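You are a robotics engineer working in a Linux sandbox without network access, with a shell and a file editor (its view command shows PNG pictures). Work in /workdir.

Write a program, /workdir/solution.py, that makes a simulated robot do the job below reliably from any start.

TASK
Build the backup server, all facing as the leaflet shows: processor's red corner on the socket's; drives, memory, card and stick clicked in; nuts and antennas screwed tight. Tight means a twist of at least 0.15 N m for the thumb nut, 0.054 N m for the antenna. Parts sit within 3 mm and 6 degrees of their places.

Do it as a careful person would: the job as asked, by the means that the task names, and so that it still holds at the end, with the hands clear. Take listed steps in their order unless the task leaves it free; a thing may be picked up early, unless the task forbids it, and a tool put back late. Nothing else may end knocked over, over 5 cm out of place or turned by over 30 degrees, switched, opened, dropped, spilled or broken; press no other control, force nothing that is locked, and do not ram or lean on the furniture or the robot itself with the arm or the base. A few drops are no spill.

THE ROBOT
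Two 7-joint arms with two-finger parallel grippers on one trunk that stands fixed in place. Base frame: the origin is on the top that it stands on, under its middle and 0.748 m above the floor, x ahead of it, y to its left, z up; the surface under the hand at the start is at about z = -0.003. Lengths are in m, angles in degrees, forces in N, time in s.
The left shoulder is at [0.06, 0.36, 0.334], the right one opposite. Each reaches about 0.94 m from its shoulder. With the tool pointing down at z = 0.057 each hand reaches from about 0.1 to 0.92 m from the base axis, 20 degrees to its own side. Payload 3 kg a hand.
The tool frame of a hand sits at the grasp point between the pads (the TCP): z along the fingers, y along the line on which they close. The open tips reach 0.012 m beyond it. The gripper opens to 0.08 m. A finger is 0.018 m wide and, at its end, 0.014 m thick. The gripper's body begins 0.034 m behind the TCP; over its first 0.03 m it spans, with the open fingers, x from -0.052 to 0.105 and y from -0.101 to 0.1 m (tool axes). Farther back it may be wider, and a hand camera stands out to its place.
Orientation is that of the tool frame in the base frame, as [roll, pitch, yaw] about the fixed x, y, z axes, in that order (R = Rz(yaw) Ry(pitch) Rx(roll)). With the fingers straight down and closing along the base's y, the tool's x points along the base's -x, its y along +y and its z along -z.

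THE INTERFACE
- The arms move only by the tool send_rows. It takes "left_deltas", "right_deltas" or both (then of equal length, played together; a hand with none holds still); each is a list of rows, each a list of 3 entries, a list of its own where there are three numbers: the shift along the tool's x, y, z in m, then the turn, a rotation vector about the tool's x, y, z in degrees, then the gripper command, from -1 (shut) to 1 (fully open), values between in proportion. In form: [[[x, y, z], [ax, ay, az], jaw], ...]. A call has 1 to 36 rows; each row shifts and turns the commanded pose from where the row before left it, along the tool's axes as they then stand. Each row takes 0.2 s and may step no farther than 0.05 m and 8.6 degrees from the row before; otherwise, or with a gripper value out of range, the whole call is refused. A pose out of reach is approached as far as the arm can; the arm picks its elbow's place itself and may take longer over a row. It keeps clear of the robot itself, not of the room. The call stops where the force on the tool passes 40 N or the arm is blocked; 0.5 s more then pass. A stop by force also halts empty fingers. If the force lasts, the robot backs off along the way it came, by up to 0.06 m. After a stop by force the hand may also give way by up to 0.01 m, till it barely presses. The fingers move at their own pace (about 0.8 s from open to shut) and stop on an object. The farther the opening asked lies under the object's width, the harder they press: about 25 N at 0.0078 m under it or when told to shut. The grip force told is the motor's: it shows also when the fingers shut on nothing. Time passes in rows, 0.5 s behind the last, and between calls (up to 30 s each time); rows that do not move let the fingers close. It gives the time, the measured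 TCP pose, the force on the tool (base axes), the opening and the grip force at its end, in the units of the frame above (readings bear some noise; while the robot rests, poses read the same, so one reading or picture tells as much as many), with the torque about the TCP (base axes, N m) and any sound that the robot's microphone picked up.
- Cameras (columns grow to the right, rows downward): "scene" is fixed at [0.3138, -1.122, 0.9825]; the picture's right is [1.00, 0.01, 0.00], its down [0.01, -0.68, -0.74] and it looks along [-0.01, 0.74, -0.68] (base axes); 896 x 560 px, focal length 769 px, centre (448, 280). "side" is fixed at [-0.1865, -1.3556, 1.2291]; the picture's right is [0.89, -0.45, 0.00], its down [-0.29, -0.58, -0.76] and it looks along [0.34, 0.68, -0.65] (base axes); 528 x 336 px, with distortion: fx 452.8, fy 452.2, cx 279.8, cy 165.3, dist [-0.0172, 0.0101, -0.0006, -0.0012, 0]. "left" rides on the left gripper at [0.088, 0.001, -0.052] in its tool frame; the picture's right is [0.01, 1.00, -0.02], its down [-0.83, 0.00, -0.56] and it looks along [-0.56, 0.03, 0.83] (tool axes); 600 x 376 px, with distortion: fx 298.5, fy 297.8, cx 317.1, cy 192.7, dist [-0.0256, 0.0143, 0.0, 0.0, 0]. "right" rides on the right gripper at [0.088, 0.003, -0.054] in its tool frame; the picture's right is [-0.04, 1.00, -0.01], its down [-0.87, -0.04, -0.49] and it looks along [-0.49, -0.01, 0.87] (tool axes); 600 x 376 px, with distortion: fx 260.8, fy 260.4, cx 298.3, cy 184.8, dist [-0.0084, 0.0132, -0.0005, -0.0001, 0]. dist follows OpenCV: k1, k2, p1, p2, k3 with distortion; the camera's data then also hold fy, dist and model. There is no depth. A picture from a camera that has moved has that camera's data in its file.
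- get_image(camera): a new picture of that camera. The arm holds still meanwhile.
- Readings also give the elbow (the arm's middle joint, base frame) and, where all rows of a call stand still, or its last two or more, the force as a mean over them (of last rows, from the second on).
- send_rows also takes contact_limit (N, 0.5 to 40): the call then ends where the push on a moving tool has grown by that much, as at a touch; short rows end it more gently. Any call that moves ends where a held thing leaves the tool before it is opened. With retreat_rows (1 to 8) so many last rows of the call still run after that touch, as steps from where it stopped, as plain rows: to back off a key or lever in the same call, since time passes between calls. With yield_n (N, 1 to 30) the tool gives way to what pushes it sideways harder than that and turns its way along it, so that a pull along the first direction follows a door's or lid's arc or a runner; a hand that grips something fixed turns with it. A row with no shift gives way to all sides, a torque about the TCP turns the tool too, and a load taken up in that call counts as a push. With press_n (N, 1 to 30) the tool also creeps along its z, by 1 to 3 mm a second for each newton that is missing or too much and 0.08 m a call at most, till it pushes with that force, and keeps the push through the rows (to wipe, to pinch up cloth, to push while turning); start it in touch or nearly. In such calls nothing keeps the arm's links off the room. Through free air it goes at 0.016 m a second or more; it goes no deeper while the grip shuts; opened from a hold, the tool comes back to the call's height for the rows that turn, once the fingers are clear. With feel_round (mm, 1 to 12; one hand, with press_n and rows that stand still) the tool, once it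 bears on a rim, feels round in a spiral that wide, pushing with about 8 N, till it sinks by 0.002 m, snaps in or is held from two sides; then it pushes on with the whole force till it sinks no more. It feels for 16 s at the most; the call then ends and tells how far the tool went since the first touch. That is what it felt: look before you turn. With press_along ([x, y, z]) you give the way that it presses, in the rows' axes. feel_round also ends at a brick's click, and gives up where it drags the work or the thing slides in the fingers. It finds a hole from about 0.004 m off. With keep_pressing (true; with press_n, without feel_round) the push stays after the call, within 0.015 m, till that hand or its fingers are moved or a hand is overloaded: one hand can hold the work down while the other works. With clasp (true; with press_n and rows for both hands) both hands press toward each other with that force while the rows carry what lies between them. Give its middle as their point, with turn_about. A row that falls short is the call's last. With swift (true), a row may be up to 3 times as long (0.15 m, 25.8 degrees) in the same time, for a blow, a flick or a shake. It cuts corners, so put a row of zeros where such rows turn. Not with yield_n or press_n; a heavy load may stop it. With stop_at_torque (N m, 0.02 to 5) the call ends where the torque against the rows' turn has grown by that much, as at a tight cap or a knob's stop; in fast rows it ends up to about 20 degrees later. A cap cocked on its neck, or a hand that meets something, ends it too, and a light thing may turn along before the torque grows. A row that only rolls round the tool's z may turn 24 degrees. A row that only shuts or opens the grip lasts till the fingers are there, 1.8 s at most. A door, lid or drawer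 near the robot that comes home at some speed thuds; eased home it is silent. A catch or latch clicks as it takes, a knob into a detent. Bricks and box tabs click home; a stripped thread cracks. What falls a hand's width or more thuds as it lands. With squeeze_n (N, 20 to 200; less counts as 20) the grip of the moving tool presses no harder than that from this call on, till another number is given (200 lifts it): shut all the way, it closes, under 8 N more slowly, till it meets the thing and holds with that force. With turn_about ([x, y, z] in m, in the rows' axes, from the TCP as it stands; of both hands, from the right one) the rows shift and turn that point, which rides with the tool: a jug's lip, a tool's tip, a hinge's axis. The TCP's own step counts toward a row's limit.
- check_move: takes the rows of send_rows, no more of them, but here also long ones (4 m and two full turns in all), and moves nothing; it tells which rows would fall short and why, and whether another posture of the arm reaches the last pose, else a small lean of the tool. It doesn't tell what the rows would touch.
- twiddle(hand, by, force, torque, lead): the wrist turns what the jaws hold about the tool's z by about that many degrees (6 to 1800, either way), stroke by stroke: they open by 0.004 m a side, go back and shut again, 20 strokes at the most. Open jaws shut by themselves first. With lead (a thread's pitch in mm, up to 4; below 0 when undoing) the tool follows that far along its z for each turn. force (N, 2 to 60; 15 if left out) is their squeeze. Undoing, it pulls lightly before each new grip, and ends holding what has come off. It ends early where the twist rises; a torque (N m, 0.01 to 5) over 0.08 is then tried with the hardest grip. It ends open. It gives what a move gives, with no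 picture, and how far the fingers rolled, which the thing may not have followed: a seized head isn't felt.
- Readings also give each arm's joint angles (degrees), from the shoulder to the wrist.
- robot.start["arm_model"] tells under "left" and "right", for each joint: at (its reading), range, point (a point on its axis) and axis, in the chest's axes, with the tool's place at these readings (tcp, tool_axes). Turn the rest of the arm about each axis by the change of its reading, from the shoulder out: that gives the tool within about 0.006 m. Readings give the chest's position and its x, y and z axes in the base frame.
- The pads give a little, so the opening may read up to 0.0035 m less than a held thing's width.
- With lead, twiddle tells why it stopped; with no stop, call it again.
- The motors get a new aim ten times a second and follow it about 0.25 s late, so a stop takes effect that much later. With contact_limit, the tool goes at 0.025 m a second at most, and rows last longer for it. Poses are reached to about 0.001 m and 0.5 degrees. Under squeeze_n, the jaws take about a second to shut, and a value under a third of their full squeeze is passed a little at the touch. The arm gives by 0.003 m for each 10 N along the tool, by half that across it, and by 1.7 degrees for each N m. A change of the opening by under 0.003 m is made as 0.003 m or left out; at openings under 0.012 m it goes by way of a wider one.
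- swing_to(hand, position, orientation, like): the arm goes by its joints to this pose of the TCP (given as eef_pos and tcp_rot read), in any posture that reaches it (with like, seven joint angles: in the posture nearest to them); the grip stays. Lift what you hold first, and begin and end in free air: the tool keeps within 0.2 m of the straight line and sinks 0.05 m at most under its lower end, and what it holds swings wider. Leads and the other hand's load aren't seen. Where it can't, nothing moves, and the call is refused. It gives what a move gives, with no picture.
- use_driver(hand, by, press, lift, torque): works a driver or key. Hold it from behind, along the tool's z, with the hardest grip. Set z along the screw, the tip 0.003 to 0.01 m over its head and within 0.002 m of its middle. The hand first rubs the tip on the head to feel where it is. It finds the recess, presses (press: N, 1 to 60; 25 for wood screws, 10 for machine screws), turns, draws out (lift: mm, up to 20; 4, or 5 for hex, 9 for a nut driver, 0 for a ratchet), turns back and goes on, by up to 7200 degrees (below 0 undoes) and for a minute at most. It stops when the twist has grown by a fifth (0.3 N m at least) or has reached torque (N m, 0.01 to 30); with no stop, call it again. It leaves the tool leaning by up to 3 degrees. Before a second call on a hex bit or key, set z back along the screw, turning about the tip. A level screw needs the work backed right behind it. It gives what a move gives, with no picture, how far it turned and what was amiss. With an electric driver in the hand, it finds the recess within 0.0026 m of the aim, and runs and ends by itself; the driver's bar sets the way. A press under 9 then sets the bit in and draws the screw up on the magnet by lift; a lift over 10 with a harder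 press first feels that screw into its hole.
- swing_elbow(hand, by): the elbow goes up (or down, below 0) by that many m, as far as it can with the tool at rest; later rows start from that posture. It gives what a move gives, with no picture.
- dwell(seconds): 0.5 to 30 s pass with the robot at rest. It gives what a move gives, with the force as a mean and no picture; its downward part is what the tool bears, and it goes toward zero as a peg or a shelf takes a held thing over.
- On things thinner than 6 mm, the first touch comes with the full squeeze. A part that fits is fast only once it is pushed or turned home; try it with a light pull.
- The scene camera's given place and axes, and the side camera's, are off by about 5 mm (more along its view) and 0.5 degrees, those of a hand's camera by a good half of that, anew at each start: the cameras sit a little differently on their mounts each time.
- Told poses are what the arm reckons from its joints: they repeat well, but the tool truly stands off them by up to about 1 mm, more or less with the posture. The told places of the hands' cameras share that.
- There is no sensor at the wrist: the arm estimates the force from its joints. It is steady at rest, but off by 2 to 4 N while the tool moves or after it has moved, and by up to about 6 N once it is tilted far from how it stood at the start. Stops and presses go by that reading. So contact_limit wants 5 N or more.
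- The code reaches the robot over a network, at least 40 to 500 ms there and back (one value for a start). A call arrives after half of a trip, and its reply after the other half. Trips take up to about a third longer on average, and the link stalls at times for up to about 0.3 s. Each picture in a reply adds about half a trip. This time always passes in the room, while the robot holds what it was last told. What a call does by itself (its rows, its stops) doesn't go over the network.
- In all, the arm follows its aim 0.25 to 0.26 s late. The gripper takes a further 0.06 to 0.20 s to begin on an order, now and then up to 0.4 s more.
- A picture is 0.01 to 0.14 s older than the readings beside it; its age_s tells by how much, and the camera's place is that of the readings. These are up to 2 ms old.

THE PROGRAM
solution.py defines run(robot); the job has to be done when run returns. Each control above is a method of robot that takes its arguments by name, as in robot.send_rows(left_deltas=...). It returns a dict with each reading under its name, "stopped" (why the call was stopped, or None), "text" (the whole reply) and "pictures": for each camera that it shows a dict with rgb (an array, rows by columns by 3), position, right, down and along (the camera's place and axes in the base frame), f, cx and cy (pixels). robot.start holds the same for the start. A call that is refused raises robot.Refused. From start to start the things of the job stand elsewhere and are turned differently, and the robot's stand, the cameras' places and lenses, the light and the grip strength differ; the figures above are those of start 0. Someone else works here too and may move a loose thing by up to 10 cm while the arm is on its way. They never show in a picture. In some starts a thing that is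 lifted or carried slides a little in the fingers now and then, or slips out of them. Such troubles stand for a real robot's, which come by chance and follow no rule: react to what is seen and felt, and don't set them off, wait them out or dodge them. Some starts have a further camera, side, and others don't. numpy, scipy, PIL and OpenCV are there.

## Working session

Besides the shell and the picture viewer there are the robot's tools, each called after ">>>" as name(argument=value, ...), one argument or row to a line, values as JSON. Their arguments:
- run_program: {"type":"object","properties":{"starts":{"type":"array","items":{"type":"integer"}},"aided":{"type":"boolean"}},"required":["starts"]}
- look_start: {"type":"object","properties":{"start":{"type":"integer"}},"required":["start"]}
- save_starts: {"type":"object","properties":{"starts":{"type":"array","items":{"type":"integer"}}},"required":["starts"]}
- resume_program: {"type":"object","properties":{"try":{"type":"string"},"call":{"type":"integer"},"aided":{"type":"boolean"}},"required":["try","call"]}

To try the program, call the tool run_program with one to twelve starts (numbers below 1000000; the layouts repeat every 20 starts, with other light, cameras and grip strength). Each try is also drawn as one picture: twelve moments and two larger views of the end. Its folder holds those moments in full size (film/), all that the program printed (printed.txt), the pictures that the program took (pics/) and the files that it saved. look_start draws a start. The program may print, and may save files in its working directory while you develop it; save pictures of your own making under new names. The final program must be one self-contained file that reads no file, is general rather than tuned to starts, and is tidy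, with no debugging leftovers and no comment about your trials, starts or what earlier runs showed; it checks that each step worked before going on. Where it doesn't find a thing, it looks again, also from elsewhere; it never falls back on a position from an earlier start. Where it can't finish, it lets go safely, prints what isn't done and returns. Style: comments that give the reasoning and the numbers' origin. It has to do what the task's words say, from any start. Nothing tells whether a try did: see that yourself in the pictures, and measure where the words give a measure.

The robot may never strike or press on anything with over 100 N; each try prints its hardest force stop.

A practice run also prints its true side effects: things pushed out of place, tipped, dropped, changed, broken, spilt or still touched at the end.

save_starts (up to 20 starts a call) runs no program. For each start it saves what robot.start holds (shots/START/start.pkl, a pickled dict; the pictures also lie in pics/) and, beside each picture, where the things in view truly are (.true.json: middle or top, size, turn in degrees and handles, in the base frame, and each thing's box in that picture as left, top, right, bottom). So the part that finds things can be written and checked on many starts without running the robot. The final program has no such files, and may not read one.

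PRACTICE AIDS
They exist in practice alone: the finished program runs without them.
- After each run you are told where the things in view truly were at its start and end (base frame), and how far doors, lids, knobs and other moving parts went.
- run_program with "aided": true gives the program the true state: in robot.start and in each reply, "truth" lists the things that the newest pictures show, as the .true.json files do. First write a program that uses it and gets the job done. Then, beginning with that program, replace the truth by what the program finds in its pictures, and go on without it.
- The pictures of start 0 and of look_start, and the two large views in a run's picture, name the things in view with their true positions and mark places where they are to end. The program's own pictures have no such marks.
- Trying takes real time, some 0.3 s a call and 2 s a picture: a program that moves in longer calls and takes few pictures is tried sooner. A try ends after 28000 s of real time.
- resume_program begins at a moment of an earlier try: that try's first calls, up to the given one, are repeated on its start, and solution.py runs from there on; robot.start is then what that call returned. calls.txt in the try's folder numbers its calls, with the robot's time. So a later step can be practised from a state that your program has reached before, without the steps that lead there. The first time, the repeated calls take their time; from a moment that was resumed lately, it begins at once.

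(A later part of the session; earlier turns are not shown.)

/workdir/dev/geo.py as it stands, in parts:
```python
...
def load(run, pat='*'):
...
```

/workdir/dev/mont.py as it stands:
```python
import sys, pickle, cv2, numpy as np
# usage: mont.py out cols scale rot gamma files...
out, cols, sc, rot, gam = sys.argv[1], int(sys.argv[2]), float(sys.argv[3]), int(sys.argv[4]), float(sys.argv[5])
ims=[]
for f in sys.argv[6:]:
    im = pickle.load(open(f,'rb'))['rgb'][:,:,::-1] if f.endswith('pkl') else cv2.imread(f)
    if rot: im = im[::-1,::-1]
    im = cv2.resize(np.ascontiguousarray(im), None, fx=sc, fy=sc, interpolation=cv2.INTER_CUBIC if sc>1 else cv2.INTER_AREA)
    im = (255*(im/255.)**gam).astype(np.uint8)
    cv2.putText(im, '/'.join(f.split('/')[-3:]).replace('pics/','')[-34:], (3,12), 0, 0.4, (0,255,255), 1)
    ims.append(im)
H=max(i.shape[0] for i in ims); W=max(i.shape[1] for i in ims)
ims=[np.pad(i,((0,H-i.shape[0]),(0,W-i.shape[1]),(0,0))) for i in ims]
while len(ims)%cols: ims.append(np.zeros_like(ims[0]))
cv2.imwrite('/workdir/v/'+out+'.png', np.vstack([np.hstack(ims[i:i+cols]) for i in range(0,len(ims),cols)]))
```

View /workdir/v/a.png

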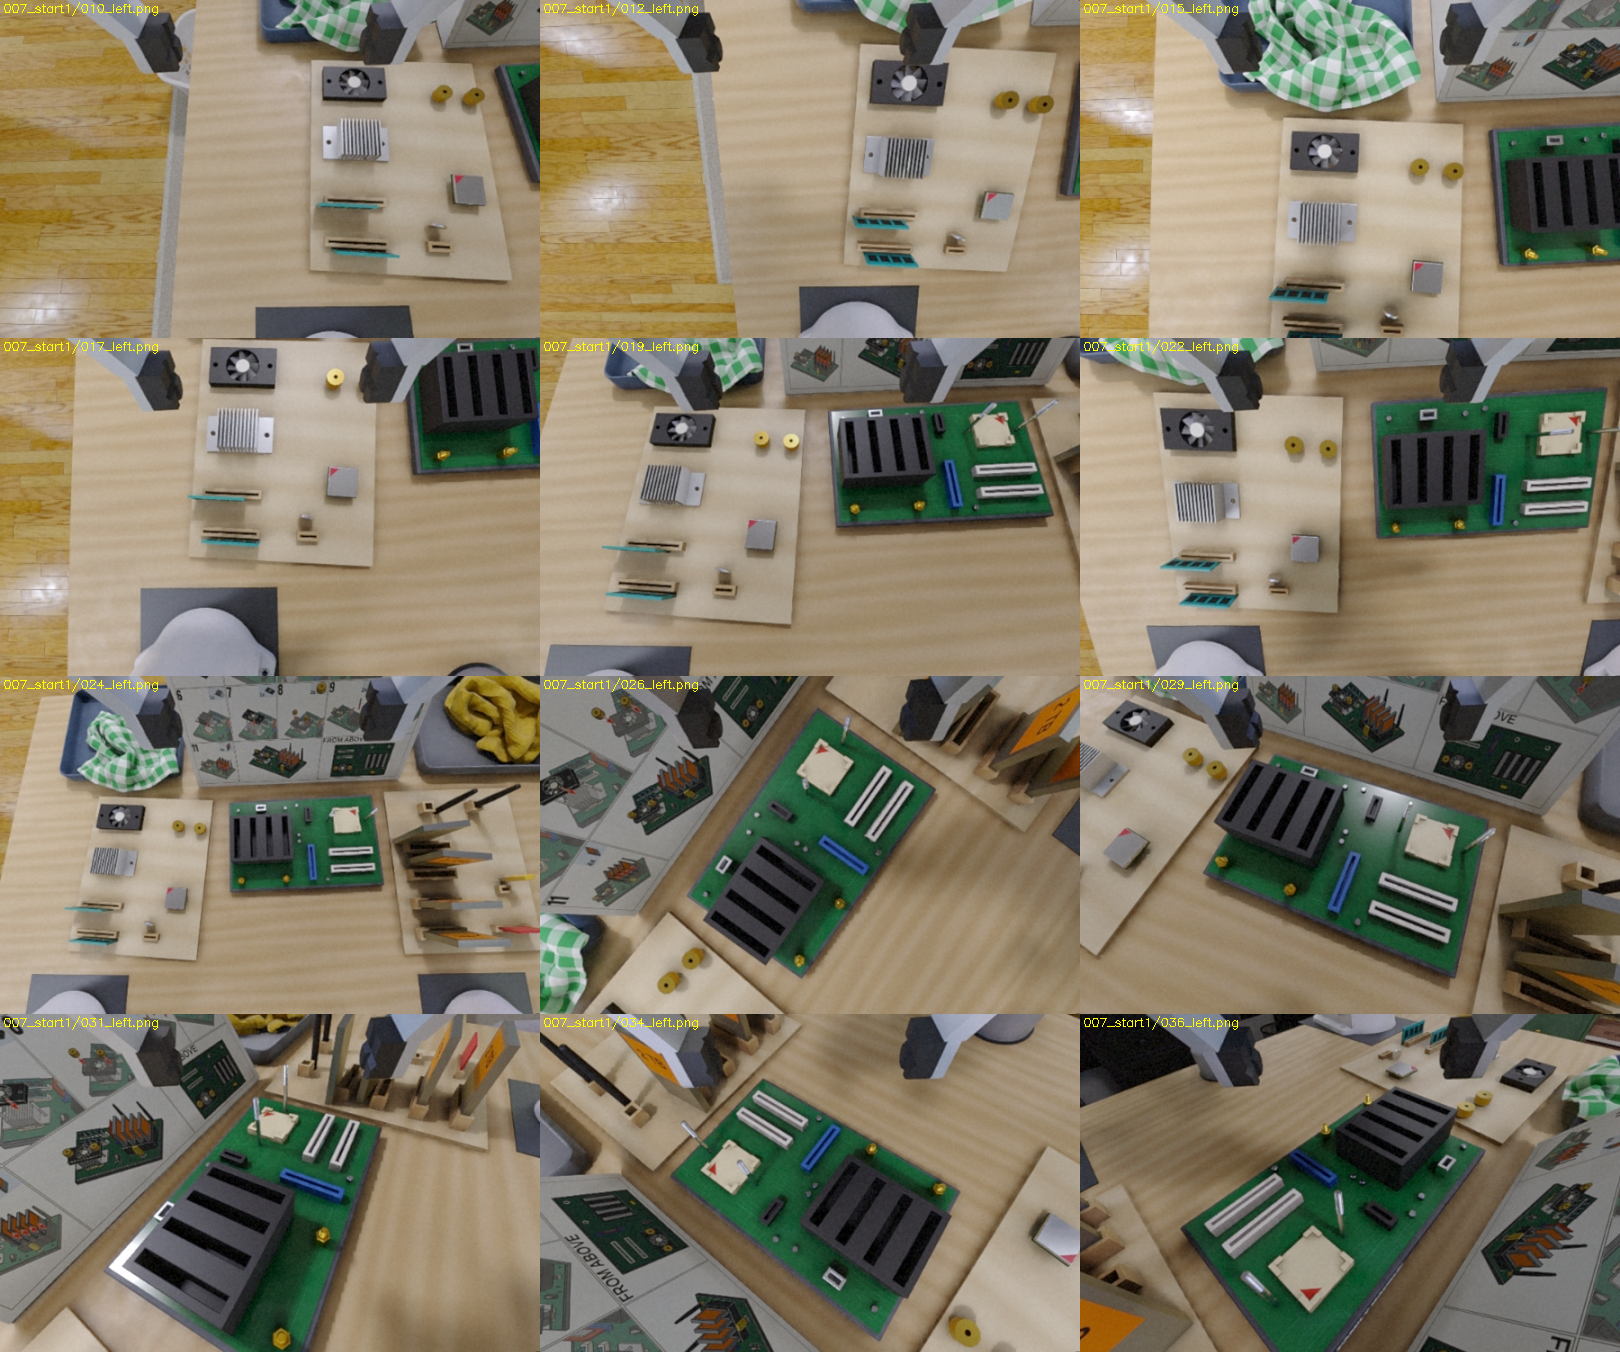

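```bash
cd /workdir && python3 dev/mont.py a 3 0.9 1 0.7 $(ls runs/007_start1/pics/*right.png | tail -n 12| head -9); cat runs/007_start1/log.txt | head -20; python3 - <<'E'
import pickle
f=open('/workdir/runs/007_start1/rec.pk','rb')
r=pickle.load(f)
for t in r[2]['truth']: print(t)
E
```

```text
right [ 380. -600.  370.] None [0.1 0.3 0.2] [ 0.1 -0.2  0.1] [-17.4, -29.2, -17.2, 140.9, -9.1, 67.3, 1.2] [-0.0289, -0.3581, 0.6478]
[-17.4, -29.2, -17.2, 140.9, -9.1, 67.3, 1.2] 6.5
left [380. 600. 370.] None [ 0.  -0.2 -0.2] [ 0.1 -0.2  0.1] [-16.7, -29.3, -17.9, 140.8, -9.2, 67.4, 1.1] [-0.0298, 0.36, 0.6479]
[-16.7, -29.2, -17.8, 140.7, -9.3, 67.5, 1.1] 11.0
left [327. 422. 254.] None [ 0.7 -0.5 -0.2] [-0.   0.4  0.1] [-3.9, -35.7, -7.4, 161.9, -7.3, 68.9, -5.9] [-0.058, 0.3631, 0.638]
left [454. 422. 228.] None [-0.6  0.3 -0.7] [ 0.3 -0.2  0.1] [-1.0, 8.6, -6.0, 123.0, -3.6, 90.0, -5.8] [0.188, 0.371, 0.6339]
left [479. 262. 240.] None [ 0.1 -0.  -0.9] [-0.1 -0.1 -0.1] [8.2, 2.4, 2.8, 127.3, 5.0, 76.8, 8.9] [0.154, 0.3423, 0.6461]
left [309. 262. 240.] None [-0.2  0.3  0.1] [ 0.  -0.4 -0.1] [11.2, -26.5, 5.3, 157.4, 9.6, 75.0, 10.8] [-0.007, 0.365, 0.654]
left [327. 102. 254.] None [-0.9 -0.   0.3] [-0.1  0.  -0.3] [20.4, -18.8, 19.3, 148.1, 17.1, 62.9, 28.8] [0.0239, 0.3441, 0.6579]
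left [454. 102. 228.] None [-0.4  0.9 -0.8] [-0.1 -0.1  0.1] [13.9, 17.5, 12.9, 111.6, 14.0, 89.6, 22.3] [0.222, 0.301, 0.6109]
left [373. -14. 390.] None [-0.2 -0.3 -0.9] [-0.1 -0.2 -0.3] [22.9, -5.1, 21.3, 113.9, 14.1, 84.2, 41.1] [0.0929, 0.314, 0.6563]
left [ 427. -115.  217.] None [-0.6  0.9  0.5] [-0.1  0.1  0.3] [33.7, 37.7, 24.5, 82.2, -11.8, 93.5, 8.1] [0.2511, 0.1911, 0.5379]
left [393. -77. 205.] None [-0.4  0.4  0. ] [ 0.2 -0.3 -0.4] [31.8, 11.7, 19.0, 124.2, 7.6, 47.6, 69.0] [0.1651, 0.2629, 0.6279]
left [368. -23. 177.] None [-0.2  0.1 -0.5] [-0.1 -0.3 -0.1] [26.6, 2.7, 24.3, 144.4, 0.8, 25.0, -11.4] [0.125, 0.2891, 0.6459]
left [402. -56. 205.] None [-0.6  0.5 -0.3] [-0.3 -0.1  0.3] [25.7, 9.6, 27.4, 127.9, -20.4, 45.4, -74.5] [0.156, 0.272, 0.6331]
left [ 444. -105.  175.] None [ 0.7 -0.5  1.1] [ 0.  -0.3  0.2] [17.7, 30.8, 36.5, 105.0, -19.2, 61.6, -164.0] [0.2539, 0.2471, 0.571]
left [260. 660. 330.] None [0.7 1.2 0.9] [-0.   0.  -0.1] [-57.8, -33.6, 1.2, 151.5, 0.7, 62.1, -1.1] [0.0051, 0.2691, 0.6431]
right [ 314. -465.  301.] None [ 0.5  0.6 -0.7] [ 0.   0.  -0.4] [-7.9, -35.8, -9.4, 154.2, -10.7, 81.6, -11.4] [-0.0597, -0.3569, 0.6381]
right [ 442. -465.  281.] None [ 0.3 -1.4 -0.2] [-0.1 -0.1  0.1] [-4.5, 7.4, -6.8, 117.5, -7.7, 101.9, -9.7] [0.1811, -0.3789, 0.637]
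right [ 467. -305.  290.] None [ 0.4 -0.6 -0.3] [-0.3 -0.  -0. ] [4.2, -0.6, 1.7, 123.5, 3.5, 89.5, 4.9] [0.138, -0.352, 0.6509]
{'name': 'backup server', 'centre': [0.399, -0.067, 0.041], 'size': [0.288, 0.179, 0.083], 'yaw': 92.0, 'tilt': 0, 'foot_top_z': [-0.001, 0.082]}
{'name': 'coin cell', 'centre': [0.251, 0.221, 0.018], 'size': [0.003, 0.021, 0.021], 'yaw': -16.0, 'tilt': 0, 'foot_top_z': [0.007, 0.028]}
{'name': 'processor', 'centre': [0.296, 0.174, 0.019], 'size': [0.039, 0.039, 0.006], 'yaw': 174.0, 'tilt': 0, 'foot_top_z': [0.017, 0.022]}
{'name': 'heat sink', 'centre': [0.367, 0.308, 0.022], 'size': [0.091, 0.049, 0.029], 'yaw': -94.0, 'tilt': 0, 'foot_top_z': [0.007, 0.036]}
{'name': 'cooling fan', 'centre': [0.459, 0.302, 0.013], 'size': [0.091, 0.052, 0.012], 'yaw': -94.0, 'tilt': 0, 'foot_top_z': [0.007, 0.02]}
{'name': 'hard drive', 'centre': [0.229, -0.301, 0.059], 'size': [0.01, 0.072, 0.103], 'yaw': 1.0, 'tilt': 0, 'foot_top_z': [0.007, 0.11]}
{'name': 'hard drive', 'centre': [0.281, -0.301, 0.059], 'size': [0.01, 0.072, 0.103], 'yaw': 1.0, 'tilt': 0, 'foot_top_z': [0.007, 0.11]}
{'name': 'hard drive', 'centre': [0.354, -0.3, 0.059], 'size': [0.01, 0.072, 0.103], 'yaw': 175.0, 'tilt': 0, 'foot_top_z': [0.007, 0.11]}
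{'name': 'hard drive', 'centre': [0.4, -0.277, 0.059], 'size': [0.01, 0.072, 0.103], 'yaw': 6.0, 'tilt': 0, 'foot_top_z': [0.007, 0.11]}
{'name': 'memory module', 'centre': [0.222, 0.318, 0.024], 'size': [0.07, 0.003, 0.033], 'yaw': 85.0, 'tilt': 0, 'foot_top_z': [0.007, 0.04]}
{'name': 'memory module', 'centre': [0.278, 0.335, 0.024], 'size': [0.07, 0.003, 0.033], 'yaw': 86.0, 'tilt': 0, 'foot_top_z': [0.007, 0.04]}
{'name': 'network card', 'centre': [0.234, -0.43, 0.032], 'size': [0.006, 0.056, 0.049], 'yaw': -179.0, 'tilt': 1, 'foot_top_z': [0.007, 0.057]}
{'name': 'boot stick', 'centre': [0.321, -0.436, 0.034], 'size': [0.019, 0.008, 0.054], 'yaw': 101.0, 'tilt': 0, 'foot_top_z': [0.007, 0.061]}
{'name': 'thumb nut', 'centre': [0.436, 0.178, 0.016], 'size': [0.023, 0.023, 0.016], 'yaw': 83.0, 'tilt': 0, 'foot_top_z': [0.007, 0.024]}
{'name': 'antenna', 'centre': [0.456, -0.333, 0.059], 'size': [0.012, 0.012, 0.103], 'yaw': 55.0, 'tilt': 0, 'foot_top_z': [0.007, 0.11]}
{'name': 'thumb nut', 'centre': [0.429, 0.135, 0.016], 'size': [0.023, 0.023, 0.016], 'yaw': 164.0, 'tilt': 0, 'foot_top_z': [0.007, 0.024]}
```

View /workdir/v/a.png

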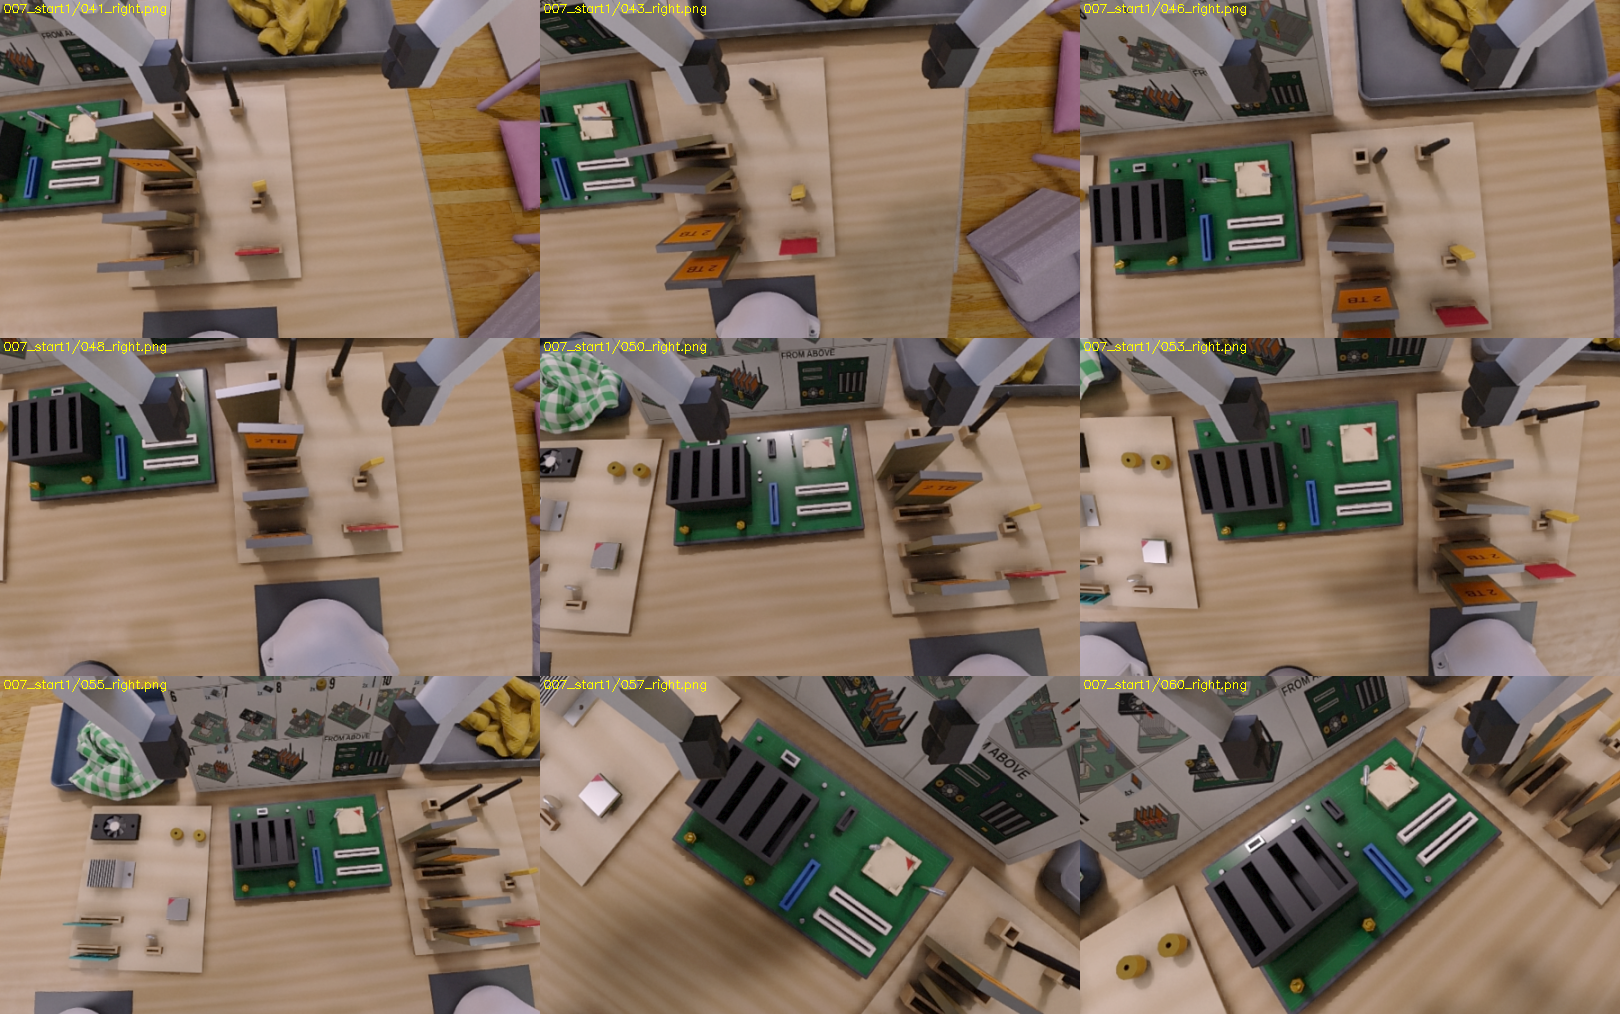

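>>> run_program(
  starts=[0,2,3,4,5,6,7,8,9,10,12,13],
  aided=true,
)

```text
start 0: the program ran to its end; ended at 95 s after 59 calls; force stops 0; side effects: none; picture: runs/008_start0/film.png
truly, at the start (base frame, m): backup server middle [0.343, -0.105, 0.038], turned -2.0 degrees; processor middle [0.28, 0.126, 0.017], turned -172.0 degrees; heat sink middle [0.328, 0.266, 0.019], turned -84.0 degrees; cooling fan middle [0.419, 0.276, 0.011], turned -84.0 degrees; hard drive middle [0.265, -0.365, 0.056], turned -174.0 degrees; hard drive middle [0.315, -0.359, 0.056], turned -174.0 degrees; hard drive middle [0.366, -0.354, 0.056], turned -174.0 degrees; hard drive middle [0.417, -0.348, 0.056], turned -174.0 degrees; memory module middle [0.196, 0.256, 0.021], turned 96.0 degrees; memory module middle [0.246, 0.262, 0.021], turned 96.0 degrees; network card middle [0.282, -0.491, 0.029], turned -174.0 degrees; boot stick middle [0.362, -0.488, 0.031], turned -95.0 degrees; thumb nut middle [0.404, 0.116, 0.013], turned 134.0 degrees; antenna middle [0.494, -0.35, 0.056], turned -174.0 degrees; thumb nut middle [0.471, 0.162, 0.013], turned 70.0 degrees; antenna middle [0.504, -0.441, 0.056], turned -174.0 degrees
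truly, at the end (base frame, m): backup server middle [0.343, -0.105, 0.038], turned -2.0 degrees; coin cell middle [0.216, 0.164, 0.015], turned -2.0 degrees; processor middle [0.28, 0.126, 0.017], turned -172.0 degrees; heat sink middle [0.328, 0.266, 0.019], turned -84.0 degrees; cooling fan middle [0.419, 0.276, 0.011], turned -84.0 degrees; hard drive middle [0.265, -0.365, 0.056], turned -174.0 degrees; hard drive middle [0.315, -0.359, 0.056], turned -174.0 degrees; hard drive middle [0.366, -0.354, 0.056], turned -174.0 degrees; hard drive middle [0.417, -0.348, 0.056], turned -174.0 degrees; memory module middle [0.196, 0.256, 0.021], turned 96.0 degrees; memory module middle [0.246, 0.262, 0.021], turned 96.0 degrees; network card middle [0.282, -0.491, 0.029], turned -174.0 degrees; boot stick middle [0.362, -0.488, 0.031], turned -95.0 degrees; thumb nut middle [0.404, 0.116, 0.013], turned 134.0 degrees; antenna middle [0.494, -0.35, 0.056], turned -174.0 degrees; thumb nut middle [0.471, 0.162, 0.013], turned 70.0 degrees

start 2: the program ran to its end; ended at 91 s after 59 calls; force stops 0; side effects: none; picture: runs/008_start2/film.png
truly, at the start (base frame, m): backup server middle [0.259, 0.06, 0.037], turned 0.0 degrees; processor middle [0.336, 0.231, 0.017], turned 1.0 degrees; heat sink middle [0.398, 0.361, 0.019], turned -89.0 degrees; cooling fan middle [0.484, 0.362, 0.012], turned -89.0 degrees; hard drive middle [0.237, -0.266, 0.054], turned -2.0 degrees; hard drive middle [0.285, -0.267, 0.054], turned -2.0 degrees; hard drive middle [0.333, -0.269, 0.054], turned -2.0 degrees; hard drive middle [0.381, -0.271, 0.054], turned -2.0 degrees; memory module middle [0.284, 0.374, 0.021], turned 87.0 degrees; memory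 module middle [0.329, 0.365, 0.021], turned 90.0 degrees; network card middle [0.236, -0.386, 0.029], turned 178.0 degrees; boot stick middle [0.321, -0.385, 0.031], turned 72.0 degrees; thumb nut middle [0.41, 0.219, 0.014], turned -160.0 degrees; antenna middle [0.428, -0.282, 0.054], turned 101.0 degrees; thumb nut middle [0.475, 0.151, 0.006], turned -122.0 degrees; antenna middle [0.449, -0.369, 0.054], turned 178.0 degrees
truly, at the end (base frame, m): backup server middle [0.259, 0.06, 0.037], turned 0.0 degrees; coin cell middle [0.286, 0.266, 0.015], turned 3.0 degrees; processor middle [0.336, 0.231, 0.017], turned 1.0 degrees; heat sink middle [0.398, 0.361, 0.019], turned -89.0 degrees; cooling fan middle [0.484, 0.362, 0.012], turned -89.0 degrees; hard drive middle [0.237, -0.266, 0.054], turned -2.0 degrees; hard drive middle [0.285, -0.267, 0.054], turned -2.0 degrees; hard drive middle [0.333, -0.269, 0.054], turned -2.0 degrees; hard drive middle [0.381, -0.271, 0.054], turned -2.0 degrees; memory module middle [0.284, 0.374, 0.021], turned 87.0 degrees; memory module middle [0.329, 0.365, 0.021], turned 90.0 degrees; network card middle [0.236, -0.386, 0.029], turned 178.0 degrees; boot stick middle [0.321, -0.385, 0.031], turned 72.0 degrees; thumb nut middle [0.41, 0.219, 0.014], turned -160.0 degrees; antenna middle [0.428, -0.282, 0.054], turned 101.0 degrees; thumb nut middle [0.475, 0.151, 0.006], turned -122.0 degrees

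start 3: the program ran to its end; ended at 93 s after 59 calls; force stops 0; side effects: none; picture: runs/008_start3/film.png
truly, at the start (base frame, m): backup server middle [0.297, -0.07, 0.03], turned -26.0 degrees; coin cell middle [0.221, 0.245, 0.009], turned 176.0 degrees; processor middle [0.299, 0.206, 0.01], turned 173.0 degrees; heat sink middle [0.357, 0.335, 0.012], turned -89.0 degrees; cooling fan middle [0.443, 0.336, 0.005], turned -89.0 degrees; hard drive middle [0.241, -0.289, 0.047], turned 0.0 degrees; hard drive middle [0.289, -0.289, 0.047], turned 0.0 degrees; hard drive middle [0.337, -0.289, 0.047], turned 0.0 degrees; hard drive middle [0.385, -0.288, 0.047], turned 0.0 degrees; memory module middle [0.246, 0.323, 0.014], turned 90.0 degrees; memory module middle [0.292, 0.349, 0.014], turned 95.0 degrees; network card middle [0.244, -0.409, 0.022], turned -180.0 degrees; boot stick middle [0.322, -0.41, 0.024], turned -112.0 degrees; thumb nut middle [0.441, 0.152, -0.001], turned 116.0 degrees; antenna middle [0.458, -0.298, 0.047], turned -67.0 degrees; thumb nut middle [0.375, 0.19, 0.007], turned 172.0 degrees
truly, at the end (base frame, m): backup server middle [0.297, -0.07, 0.03], turned -26.0 degrees; coin cell middle [0.221, 0.245, 0.009], turned 176.0 degrees; processor middle [0.299, 0.206, 0.01], turned 173.0 degrees; heat sink middle [0.357, 0.335, 0.012], turned -89.0 degrees; cooling fan middle [0.443, 0.336, 0.005], turned -89.0 degrees; hard drive middle [0.241, -0.289, 0.047], turned 0.0 degrees; hard drive middle [0.289, -0.289, 0.047], turned 0.0 degrees; hard drive middle [0.337, -0.289, 0.047], turned 0.0 degrees; hard drive middle [0.385, -0.288, 0.047], turned 0.0 degrees; memory module middle [0.246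, 0.323, 0.014], turned 90.0 degrees; memory module middle [0.292, 0.349, 0.014], turned 95.0 degrees; network card middle [0.244, -0.409, 0.022], turned -180.0 degrees; boot stick middle [0.322, -0.41, 0.024], turned -112.0 degrees; thumb nut middle [0.441, 0.152, -0.001], turned 116.0 degrees; antenna middle [0.458, -0.298, 0.047], turned -67.0 degrees; thumb nut middle [0.375, 0.19, 0.007], turned 172.0 degrees

start 4: the program ran to its end; ended at 84 s after 58 calls; force stops 0; side effects: none; picture: runs/008_start4/film.png
truly, at the start (base frame, m): backup server middle [0.305, -0.003, 0.037], turned -120.0 degrees; processor middle [0.295, 0.237, 0.018], turned 8.0 degrees; heat sink middle [0.353, 0.362, 0.02], turned -89.0 degrees; cooling fan middle [0.437, 0.363, 0.013], turned -89.0 degrees; hard drive middle [0.243, -0.258, 0.054], turned 0.0 degrees; hard drive middle [0.289, -0.258, 0.054], turned 0.0 degrees; hard drive middle [0.319, -0.263, 0.054], turned -3.0 degrees; hard drive middle [0.361, -0.263, 0.054], turned 14.0 degrees; memory module middle [0.243, 0.353, 0.022], turned 85.0 degrees; memory module middle [0.302, 0.366, 0.022], turned 98.0 degrees; network card middle [0.247, -0.374, 0.029], turned -180.0 degrees; boot stick middle [0.32, -0.383, 0.031], turned 80.0 degrees; thumb nut middle [0.342, 0.243, 0.015], turned 17.0 degrees; antenna middle [0.448, -0.286, 0.054], turned -17.0 degrees; thumb nut middle [0.451, 0.231, 0.015], turned -147.0 degrees; antenna middle [0.453, -0.35, 0.054], turned -180.0 degrees
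truly, at the end (base frame, m): backup server middle [0.305, -0.003, 0.037], turned -120.0 degrees; coin cell middle [0.234, 0.271, 0.016], turned -179.0 degrees; processor middle [0.295, 0.237, 0.018], turned 8.0 degrees; heat sink middle [0.353, 0.362, 0.02], turned -89.0 degrees; cooling fan middle [0.437, 0.363, 0.013], turned -89.0 degrees; hard drive middle [0.243, -0.258, 0.054], turned 0.0 degrees; hard drive middle [0.289, -0.258, 0.054], turned 0.0 degrees; hard drive middle [0.319, -0.263, 0.054], turned -3.0 degrees; hard drive middle [0.361, -0.263, 0.054], turned 14.0 degrees; memory module middle [0.243, 0.353, 0.022], turned 85.0 degrees; memory module middle [0.302, 0.366, 0.022], turned 98.0 degrees; network card middle [0.247, -0.374, 0.029], turned -180.0 degrees; boot stick middle [0.32, -0.383, 0.031], turned 80.0 degrees; thumb nut middle [0.342, 0.243, 0.015], turned 17.0 degrees; antenna middle [0.448, -0.286, 0.054], turned -17.0 degrees; thumb nut middle [0.451, 0.231, 0.015], turned -147.0 degrees

start 5: the program ran to its end; ended at 87 s after 58 calls; force stops 0; side effects: none; picture: runs/008_start5/film.png
truly, at the start (base frame, m): backup server middle [0.335, -0.009, 0.028], turned 175.0 degrees; processor middle [0.307, 0.156, 0.009], turned -165.0 degrees; heat sink middle [0.384, 0.274, 0.011], turned -97.0 degrees; cooling fan middle [0.468, 0.265, 0.003], turned -97.0 degrees; hard drive middle [0.217, -0.336, 0.044], turned -4.0 degrees; hard drive middle [0.263, -0.339, 0.044], turned -4.0 degrees; hard drive middle [0.31, -0.342, 0.044], turned -4.0 degrees; hard drive middle [0.356, -0.345, 0.044], turned -4.0 degrees; memory module middle [0.25, 0.308, 0.013], turned 83.0 degrees; memory module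 middle [0.296, 0.299, 0.013], turned 92.0 degrees; network card middle [0.212, -0.452, 0.02], turned 176.0 degrees; boot stick middle [0.295, -0.439, 0.022], turned 76.0 degrees; thumb nut middle [0.362, 0.143, 0.005], turned 144.0 degrees; antenna middle [0.446, -0.349, 0.044], turned 127.0 degrees; thumb nut middle [0.385, 0.109, 0.005], turned -51.0 degrees; antenna middle [0.42, -0.442, 0.044], turned 176.0 degrees
truly, at the end (base frame, m): backup server middle [0.335, -0.009, 0.028], turned 175.0 degrees; coin cell middle [0.266, 0.206, 0.007], turned -15.0 degrees; processor middle [0.307, 0.156, 0.009], turned -165.0 degrees; heat sink middle [0.384, 0.274, 0.011], turned -97.0 degrees; cooling fan middle [0.468, 0.265, 0.003], turned -97.0 degrees; hard drive middle [0.217, -0.336, 0.044], turned -4.0 degrees; hard drive middle [0.263, -0.339, 0.044], turned -4.0 degrees; hard drive middle [0.31, -0.342, 0.044], turned -4.0 degrees; hard drive middle [0.356, -0.345, 0.044], turned -4.0 degrees; memory module middle [0.25, 0.308, 0.013], turned 83.0 degrees; memory module middle [0.296, 0.299, 0.013], turned 92.0 degrees; network card middle [0.212, -0.452, 0.02], turned 176.0 degrees; boot stick middle [0.295, -0.439, 0.022], turned 76.0 degrees; thumb nut middle [0.362, 0.143, 0.005], turned 144.0 degrees; antenna middle [0.446, -0.349, 0.044], turned 127.0 degrees; thumb nut middle [0.385, 0.109, 0.005], turned -51.0 degrees

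start 6: the program ran to its end; ended at 90 s after 59 calls; force stops 0; side effects: none; picture: runs/008_start6/film.png
truly, at the start (base frame, m): backup server middle [0.297, 0.07, 0.04], turned 152.0 degrees; coin cell middle [0.235, 0.314, 0.017], turned -14.0 degrees; processor middle [0.31, 0.268, 0.018], turned -11.0 degrees; heat sink middle [0.391, 0.401, 0.021], turned -95.0 degrees; cooling fan middle [0.483, 0.393, 0.012], turned -95.0 degrees; hard drive middle [0.22, -0.206, 0.058], turned -2.0 degrees; hard drive middle [0.254, -0.209, 0.058], turned -5.0 degrees; hard drive middle [0.288, -0.21, 0.058], turned -6.0 degrees; hard drive middle [0.378, -0.204, 0.058], turned -6.0 degrees; memory module middle [0.259, 0.418, 0.023], turned 85.0 degrees; memory module middle [0.291, 0.418, 0.023], turned 87.0 degrees; network card middle [0.194, -0.332, 0.031], turned 175.0 degrees; boot stick middle [0.25, -0.337, 0.033], turned 82.0 degrees; thumb nut middle [0.35, 0.224, 0.015], turned -136.0 degrees; antenna middle [0.431, -0.235, 0.058], turned -85.0 degrees; thumb nut middle [0.44, 0.226, 0.015], turned 21.0 degrees
truly, at the end (base frame, m): backup server middle [0.297, 0.07, 0.04], turned 152.0 degrees; coin cell middle [0.235, 0.314, 0.017], turned -14.0 degrees; processor middle [0.31, 0.268, 0.018], turned -11.0 degrees; heat sink middle [0.391, 0.401, 0.021], turned -95.0 degrees; cooling fan middle [0.483, 0.393, 0.012], turned -95.0 degrees; hard drive middle [0.22, -0.206, 0.058], turned -2.0 degrees; hard drive middle [0.254, -0.209, 0.058], turned -5.0 degrees; hard drive middle [0.288, -0.21, 0.058], turned -6.0 degrees; hard drive middle [0.378, -0.204, 0.058], turned -6.0 degrees; memory module middle [0.259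, 0.418, 0.023], turned 85.0 degrees; memory module middle [0.291, 0.418, 0.023], turned 87.0 degrees; network card middle [0.194, -0.332, 0.031], turned 175.0 degrees; boot stick middle [0.25, -0.337, 0.033], turned 82.0 degrees; thumb nut middle [0.35, 0.224, 0.015], turned -136.0 degrees; antenna middle [0.431, -0.235, 0.058], turned -85.0 degrees; thumb nut middle [0.44, 0.226, 0.015], turned 21.0 degrees

start 7: the program ran to its end; ended at 81 s after 58 calls; force stops 0; side effects: none; picture: runs/008_start7/film.png
truly, at the start (base frame, m): backup server middle [0.31, 0.006, 0.037], turned -99.0 degrees; coin cell middle [0.274, 0.273, 0.013], turned -4.0 degrees; processor middle [0.334, 0.233, 0.015], turned 14.0 degrees; heat sink middle [0.405, 0.369, 0.017], turned -93.0 degrees; cooling fan middle [0.499, 0.365, 0.009], turned -93.0 degrees; hard drive middle [0.24, -0.247, 0.055], turned -4.0 degrees; hard drive middle [0.27, -0.271, 0.055], turned 8.0 degrees; hard drive middle [0.344, -0.255, 0.055], turned -4.0 degrees; hard drive middle [0.375, -0.252, 0.055], turned 3.0 degrees; memory module middle [0.283, 0.381, 0.019], turned 95.0 degrees; memory module middle [0.342, 0.371, 0.019], turned 87.0 degrees; network card middle [0.234, -0.378, 0.028], turned 176.0 degrees; boot stick middle [0.322, -0.387, 0.03], turned 99.0 degrees; thumb nut middle [0.463, 0.231, 0.011], turned 105.0 degrees; antenna middle [0.465, -0.248, 0.055], turned -49.0 degrees; thumb nut middle [0.436, 0.211, 0.011], turned 104.0 degrees
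truly, at the end (base frame, m): backup server middle [0.31, 0.006, 0.037], turned -99.0 degrees; coin cell middle [0.274, 0.273, 0.013], turned -4.0 degrees; processor middle [0.334, 0.233, 0.015], turned 14.0 degrees; heat sink middle [0.405, 0.369, 0.017], turned -93.0 degrees; cooling fan middle [0.499, 0.365, 0.009], turned -93.0 degrees; hard drive middle [0.24, -0.247, 0.055], turned -4.0 degrees; hard drive middle [0.27, -0.271, 0.055], turned 8.0 degrees; hard drive middle [0.344, -0.255, 0.055], turned -4.0 degrees; hard drive middle [0.375, -0.252, 0.055], turned 3.0 degrees; memory module middle [0.283, 0.381, 0.019], turned 95.0 degrees; memory module middle [0.342, 0.371, 0.019], turned 87.0 degrees; network card middle [0.234, -0.378, 0.028], turned 176.0 degrees; boot stick middle [0.322, -0.387, 0.03], turned 99.0 degrees; thumb nut middle [0.463, 0.231, 0.011], turned 105.0 degrees; antenna middle [0.465, -0.248, 0.055], turned -49.0 degrees; thumb nut middle [0.436, 0.211, 0.011], turned 104.0 degrees

start 8: the program ran to its end; ended at 80 s after 59 calls; force stops 0; side effects: none; picture: runs/008_start8/film.png
truly, at the start (base frame, m): backup server middle [0.305, -0.149, 0.039], turned 178.0 degrees; coin cell middle [0.237, 0.131, 0.016], turned -14.0 degrees; processor middle [0.288, 0.094, 0.017], turned -5.0 degrees; heat sink middle [0.363, 0.229, 0.02], turned -92.0 degrees; cooling fan middle [0.457, 0.226, 0.011], turned -92.0 degrees; hard drive middle [0.253, -0.388, 0.057], turned 1.0 degrees; hard drive middle [0.289, -0.394, 0.057], turned 0.0 degrees; hard drive middle [0.357, -0.385, 0.057], turned 1.0 degrees; hard drive middle [0.409, -0.384, 0.057], turned 1.0 degrees; memory module middle [0.209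, 0.238, 0.022], turned 73.0 degrees; memory module middle [0.28, 0.237, 0.022], turned -92.0 degrees; network card middle [0.27, -0.514, 0.03], turned -172.0 degrees; boot stick middle [0.326, -0.499, 0.032], turned 96.0 degrees; thumb nut middle [0.345, 0.107, 0.014], turned -53.0 degrees; antenna middle [0.485, -0.419, 0.057], turned -2.0 degrees; thumb nut middle [0.449, 0.066, 0.014], turned -34.0 degrees
truly, at the end (base frame, m): backup server middle [0.305, -0.149, 0.039], turned 178.0 degrees; coin cell middle [0.237, 0.131, 0.016], turned -14.0 degrees; processor middle [0.288, 0.094, 0.017], turned -5.0 degrees; heat sink middle [0.363, 0.229, 0.02], turned -92.0 degrees; cooling fan middle [0.457, 0.226, 0.011], turned -92.0 degrees; hard drive middle [0.253, -0.388, 0.057], turned 1.0 degrees; hard drive middle [0.289, -0.394, 0.057], turned 0.0 degrees; hard drive middle [0.357, -0.385, 0.057], turned 1.0 degrees; hard drive middle [0.409, -0.384, 0.057], turned 1.0 degrees; memory module middle [0.209, 0.238, 0.022], turned 73.0 degrees; memory module middle [0.28, 0.237, 0.022], turned -92.0 degrees; network card middle [0.27, -0.514, 0.03], turned -172.0 degrees; boot stick middle [0.326, -0.499, 0.032], turned 96.0 degrees; thumb nut middle [0.345, 0.107, 0.014], turned -53.0 degrees; antenna middle [0.485, -0.419, 0.057], turned -2.0 degrees; thumb nut middle [0.449, 0.066, 0.014], turned -34.0 degrees

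start 9: the program ran to its end; ended at 91 s after 59 calls; force stops 0; side effects: none; picture: runs/008_start9/film.png
truly, at the start (base frame, m): backup server middle [0.26, 0.057, 0.036], turned 13.0 degrees; coin cell middle [0.265, 0.309, 0.013], turned -7.0 degrees; processor middle [0.332, 0.26, 0.015], turned -179.0 degrees; heat sink middle [0.41, 0.391, 0.017], turned -97.0 degrees; cooling fan middle [0.502, 0.38, 0.009], turned -97.0 degrees; hard drive middle [0.207, -0.196, 0.055], turned -6.0 degrees; hard drive middle [0.244, -0.19, 0.055], turned -7.0 degrees; hard drive middle [0.331, -0.209, 0.055], turned -8.0 degrees; hard drive middle [0.362, -0.213, 0.055], turned -6.0 degrees; memory module middle [0.283, 0.391, 0.019], turned 84.0 degrees; memory module middle [0.347, 0.396, 0.019], turned 99.0 degrees; network card middle [0.196, -0.324, 0.028], turned 174.0 degrees; boot stick middle [0.245, -0.321, 0.03], turned 99.0 degrees; thumb nut middle [0.454, 0.243, 0.011], turned -92.0 degrees; antenna middle [0.419, -0.246, 0.055], turned 29.0 degrees; thumb nut middle [0.483, 0.197, 0.011], turned -178.0 degrees
truly, at the end (base frame, m): backup server middle [0.26, 0.057, 0.036], turned 13.0 degrees; processor middle [0.332, 0.26, 0.015], turned -179.0 degrees; heat sink middle [0.41, 0.391, 0.017], turned -97.0 degrees; cooling fan middle [0.502, 0.38, 0.009], turned -97.0 degrees; hard drive middle [0.207, -0.196, 0.055], turned -6.0 degrees; hard drive middle [0.244, -0.19, 0.055], turned -7.0 degrees; hard drive middle [0.331, -0.209, 0.055], turned -8.0 degrees; hard drive middle [0.362, -0.213, 0.055], turned -6.0 degrees; memory module middle [0.283, 0.391, 0.019], turned 84.0 degrees; memory module middle [0.347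, 0.396, 0.019], turned 99.0 degrees; network card middle [0.196, -0.324, 0.028], turned 174.0 degrees; boot stick middle [0.245, -0.321, 0.03], turned 99.0 degrees; thumb nut middle [0.454, 0.243, 0.011], turned -92.0 degrees; antenna middle [0.419, -0.246, 0.055], turned 29.0 degrees; thumb nut middle [0.483, 0.197, 0.011], turned -178.0 degrees; antenna middle [0.427, -0.324, 0.055], turned 174.0 degrees

start 10: the program ran to its end; ended at 82 s after 59 calls; force stops 0; side effects: none; picture: runs/008_start10/film.png
truly, at the start (base frame, m): backup server middle [0.291, -0.074, 0.041], turned -31.0 degrees; coin cell middle [0.276, 0.212, 0.017], turned 174.0 degrees; processor middle [0.329, 0.177, 0.019], turned 162.0 degrees; heat sink middle [0.407, 0.311, 0.021], turned -94.0 degrees; cooling fan middle [0.501, 0.306, 0.013], turned -94.0 degrees; hard drive middle [0.213, -0.31, 0.059], turned 0.0 degrees; hard drive middle [0.285, -0.302, 0.059], turned -4.0 degrees; hard drive middle [0.316, -0.301, 0.059], turned -4.0 degrees; hard drive middle [0.389, -0.309, 0.059], turned -4.0 degrees; memory module middle [0.285, 0.324, 0.023], turned 80.0 degrees; memory module middle [0.333, 0.31, 0.023], turned 82.0 degrees; network card middle [0.228, -0.429, 0.032], turned 176.0 degrees; boot stick middle [0.278, -0.445, 0.034], turned -100.0 degrees; thumb nut middle [0.411, 0.149, 0.015], turned 119.0 degrees; antenna middle [0.445, -0.336, 0.059], turned -77.0 degrees; thumb nut middle [0.511, 0.155, 0.015], turned 83.0 degrees
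truly, at the end (base frame, m): backup server middle [0.291, -0.074, 0.041], turned -31.0 degrees; coin cell middle [0.276, 0.212, 0.017], turned 174.0 degrees; processor middle [0.329, 0.177, 0.019], turned 162.0 degrees; heat sink middle [0.407, 0.311, 0.021], turned -94.0 degrees; cooling fan middle [0.501, 0.306, 0.013], turned -94.0 degrees; hard drive middle [0.213, -0.31, 0.059], turned 0.0 degrees; hard drive middle [0.285, -0.302, 0.059], turned -4.0 degrees; hard drive middle [0.316, -0.301, 0.059], turned -4.0 degrees; hard drive middle [0.389, -0.309, 0.059], turned -4.0 degrees; memory module middle [0.285, 0.324, 0.023], turned 80.0 degrees; memory module middle [0.333, 0.31, 0.023], turned 82.0 degrees; network card middle [0.228, -0.429, 0.032], turned 176.0 degrees; boot stick middle [0.278, -0.445, 0.034], turned -100.0 degrees; thumb nut middle [0.411, 0.149, 0.015], turned 119.0 degrees; antenna middle [0.445, -0.336, 0.059], turned -77.0 degrees; thumb nut middle [0.511, 0.155, 0.015], turned 83.0 degrees

start 12: the program ran to its end; ended at 86 s after 59 calls; force stops 0; side effects: none; picture: runs/008_start12/film.png
truly, at the start (base frame, m): backup server middle [0.325, 0.099, 0.041], turned 18.0 degrees; coin cell middle [0.248, 0.42, 0.018], turned -9.0 degrees; processor middle [0.313, 0.35, 0.02], turned 179.0 degrees; heat sink middle [0.404, 0.478, 0.022], turned -98.0 degrees; cooling fan middle [0.496, 0.465, 0.014], turned -98.0 degrees; hard drive middle [0.215, -0.127, 0.06], turned -6.0 degrees; hard drive middle [0.266, -0.133, 0.06], turned -6.0 degrees; hard drive middle [0.317, -0.138, 0.06], turned -6.0 degrees; hard drive middle [0.344, -0.149, 0.06], turned 0.0 degrees; memory module middle [0.252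, 0.505, 0.024], turned 77.0 degrees; memory module middle [0.31, 0.5, 0.024], turned 93.0 degrees; network card middle [0.203, -0.255, 0.033], turned 174.0 degrees; boot stick middle [0.259, -0.27, 0.035], turned -88.0 degrees; thumb nut middle [0.379, 0.304, 0.016], turned 99.0 degrees; antenna middle [0.426, -0.171, 0.06], turned 165.0 degrees; thumb nut middle [0.485, 0.3, 0.016], turned -20.0 degrees
truly, at the end (base frame, m): backup server middle [0.325, 0.099, 0.041], turned 18.0 degrees; coin cell middle [0.248, 0.42, 0.018], turned -9.0 degrees; processor middle [0.313, 0.35, 0.02], turned 179.0 degrees; heat sink middle [0.404, 0.478, 0.022], turned -98.0 degrees; cooling fan middle [0.496, 0.465, 0.014], turned -98.0 degrees; hard drive middle [0.215, -0.127, 0.06], turned -6.0 degrees; hard drive middle [0.266, -0.133, 0.06], turned -6.0 degrees; hard drive middle [0.317, -0.138, 0.06], turned -6.0 degrees; hard drive middle [0.344, -0.149, 0.06], turned 0.0 degrees; memory module middle [0.252, 0.505, 0.024], turned 77.0 degrees; memory module middle [0.31, 0.5, 0.024], turned 93.0 degrees; network card middle [0.203, -0.255, 0.033], turned 174.0 degrees; boot stick middle [0.259, -0.27, 0.035], turned -88.0 degrees; thumb nut middle [0.379, 0.304, 0.016], turned 99.0 degrees; antenna middle [0.426, -0.171, 0.06], turned 165.0 degrees; thumb nut middle [0.485, 0.3, 0.016], turned -20.0 degrees

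start 13: the program ran to its end; ended at 85 s after 59 calls; force stops 0; side effects: none; picture: runs/008_start13/film.png
truly, at the start (base frame, m): backup server middle [0.317, -0.136, 0.04], turned -148.0 degrees; coin cell middle [0.207, 0.142, 0.017], turned -2.0 degrees; processor middle [0.295, 0.099, 0.019], turned -168.0 degrees; heat sink middle [0.332, 0.247, 0.021], turned -80.0 degrees; cooling fan middle [0.422, 0.264, 0.013], turned -80.0 degrees; hard drive middle [0.288, -0.38, 0.058], turned 7.0 degrees; hard drive middle [0.339, -0.374, 0.058], turned 7.0 degrees; hard drive middle [0.389, -0.368, 0.058], turned 7.0 degrees; hard drive middle [0.457, -0.358, 0.058], turned 7.0 degrees; memory module middle [0.208, 0.231, 0.023], turned 100.0 degrees; memory module middle [0.232, 0.239, 0.023], turned 90.0 degrees; network card middle [0.305, -0.506, 0.031], turned -173.0 degrees; boot stick middle [0.364, -0.519, 0.033], turned -70.0 degrees; thumb nut middle [0.422, 0.093, 0.015], turned 9.0 degrees; antenna middle [0.518, -0.364, 0.058], turned -173.0 degrees; thumb nut middle [0.463, 0.15, 0.015], turned -8.0 degrees
truly, at the end (base frame, m): backup server middle [0.317, -0.136, 0.04], turned -148.0 degrees; coin cell middle [0.207, 0.142, 0.017], turned -2.0 degrees; processor middle [0.295, 0.099, 0.019], turned -168.0 degrees; heat sink middle [0.332, 0.247, 0.021], turned -80.0 degrees; cooling fan middle [0.422, 0.264, 0.013], turned -80.0 degrees; hard drive middle [0.288, -0.38, 0.058], turned 7.0 degrees; hard drive middle [0.339, -0.374, 0.058], turned 7.0 degrees; hard drive middle [0.389, -0.368, 0.058], turned 7.0 degrees; hard drive middle [0.457, -0.358, 0.058], turned 7.0 degrees; memory module middle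 [0.208, 0.231, 0.023], turned 100.0 degrees; memory module middle [0.232, 0.239, 0.023], turned 90.0 degrees; network card middle [0.305, -0.506, 0.031], turned -173.0 degrees; boot stick middle [0.364, -0.519, 0.033], turned -70.0 degrees; thumb nut middle [0.422, 0.093, 0.015], turned 9.0 degrees; antenna middle [0.518, -0.364, 0.058], turned -173.0 degrees; thumb nut middle [0.463, 0.15, 0.015], turned -8.0 degrees
```

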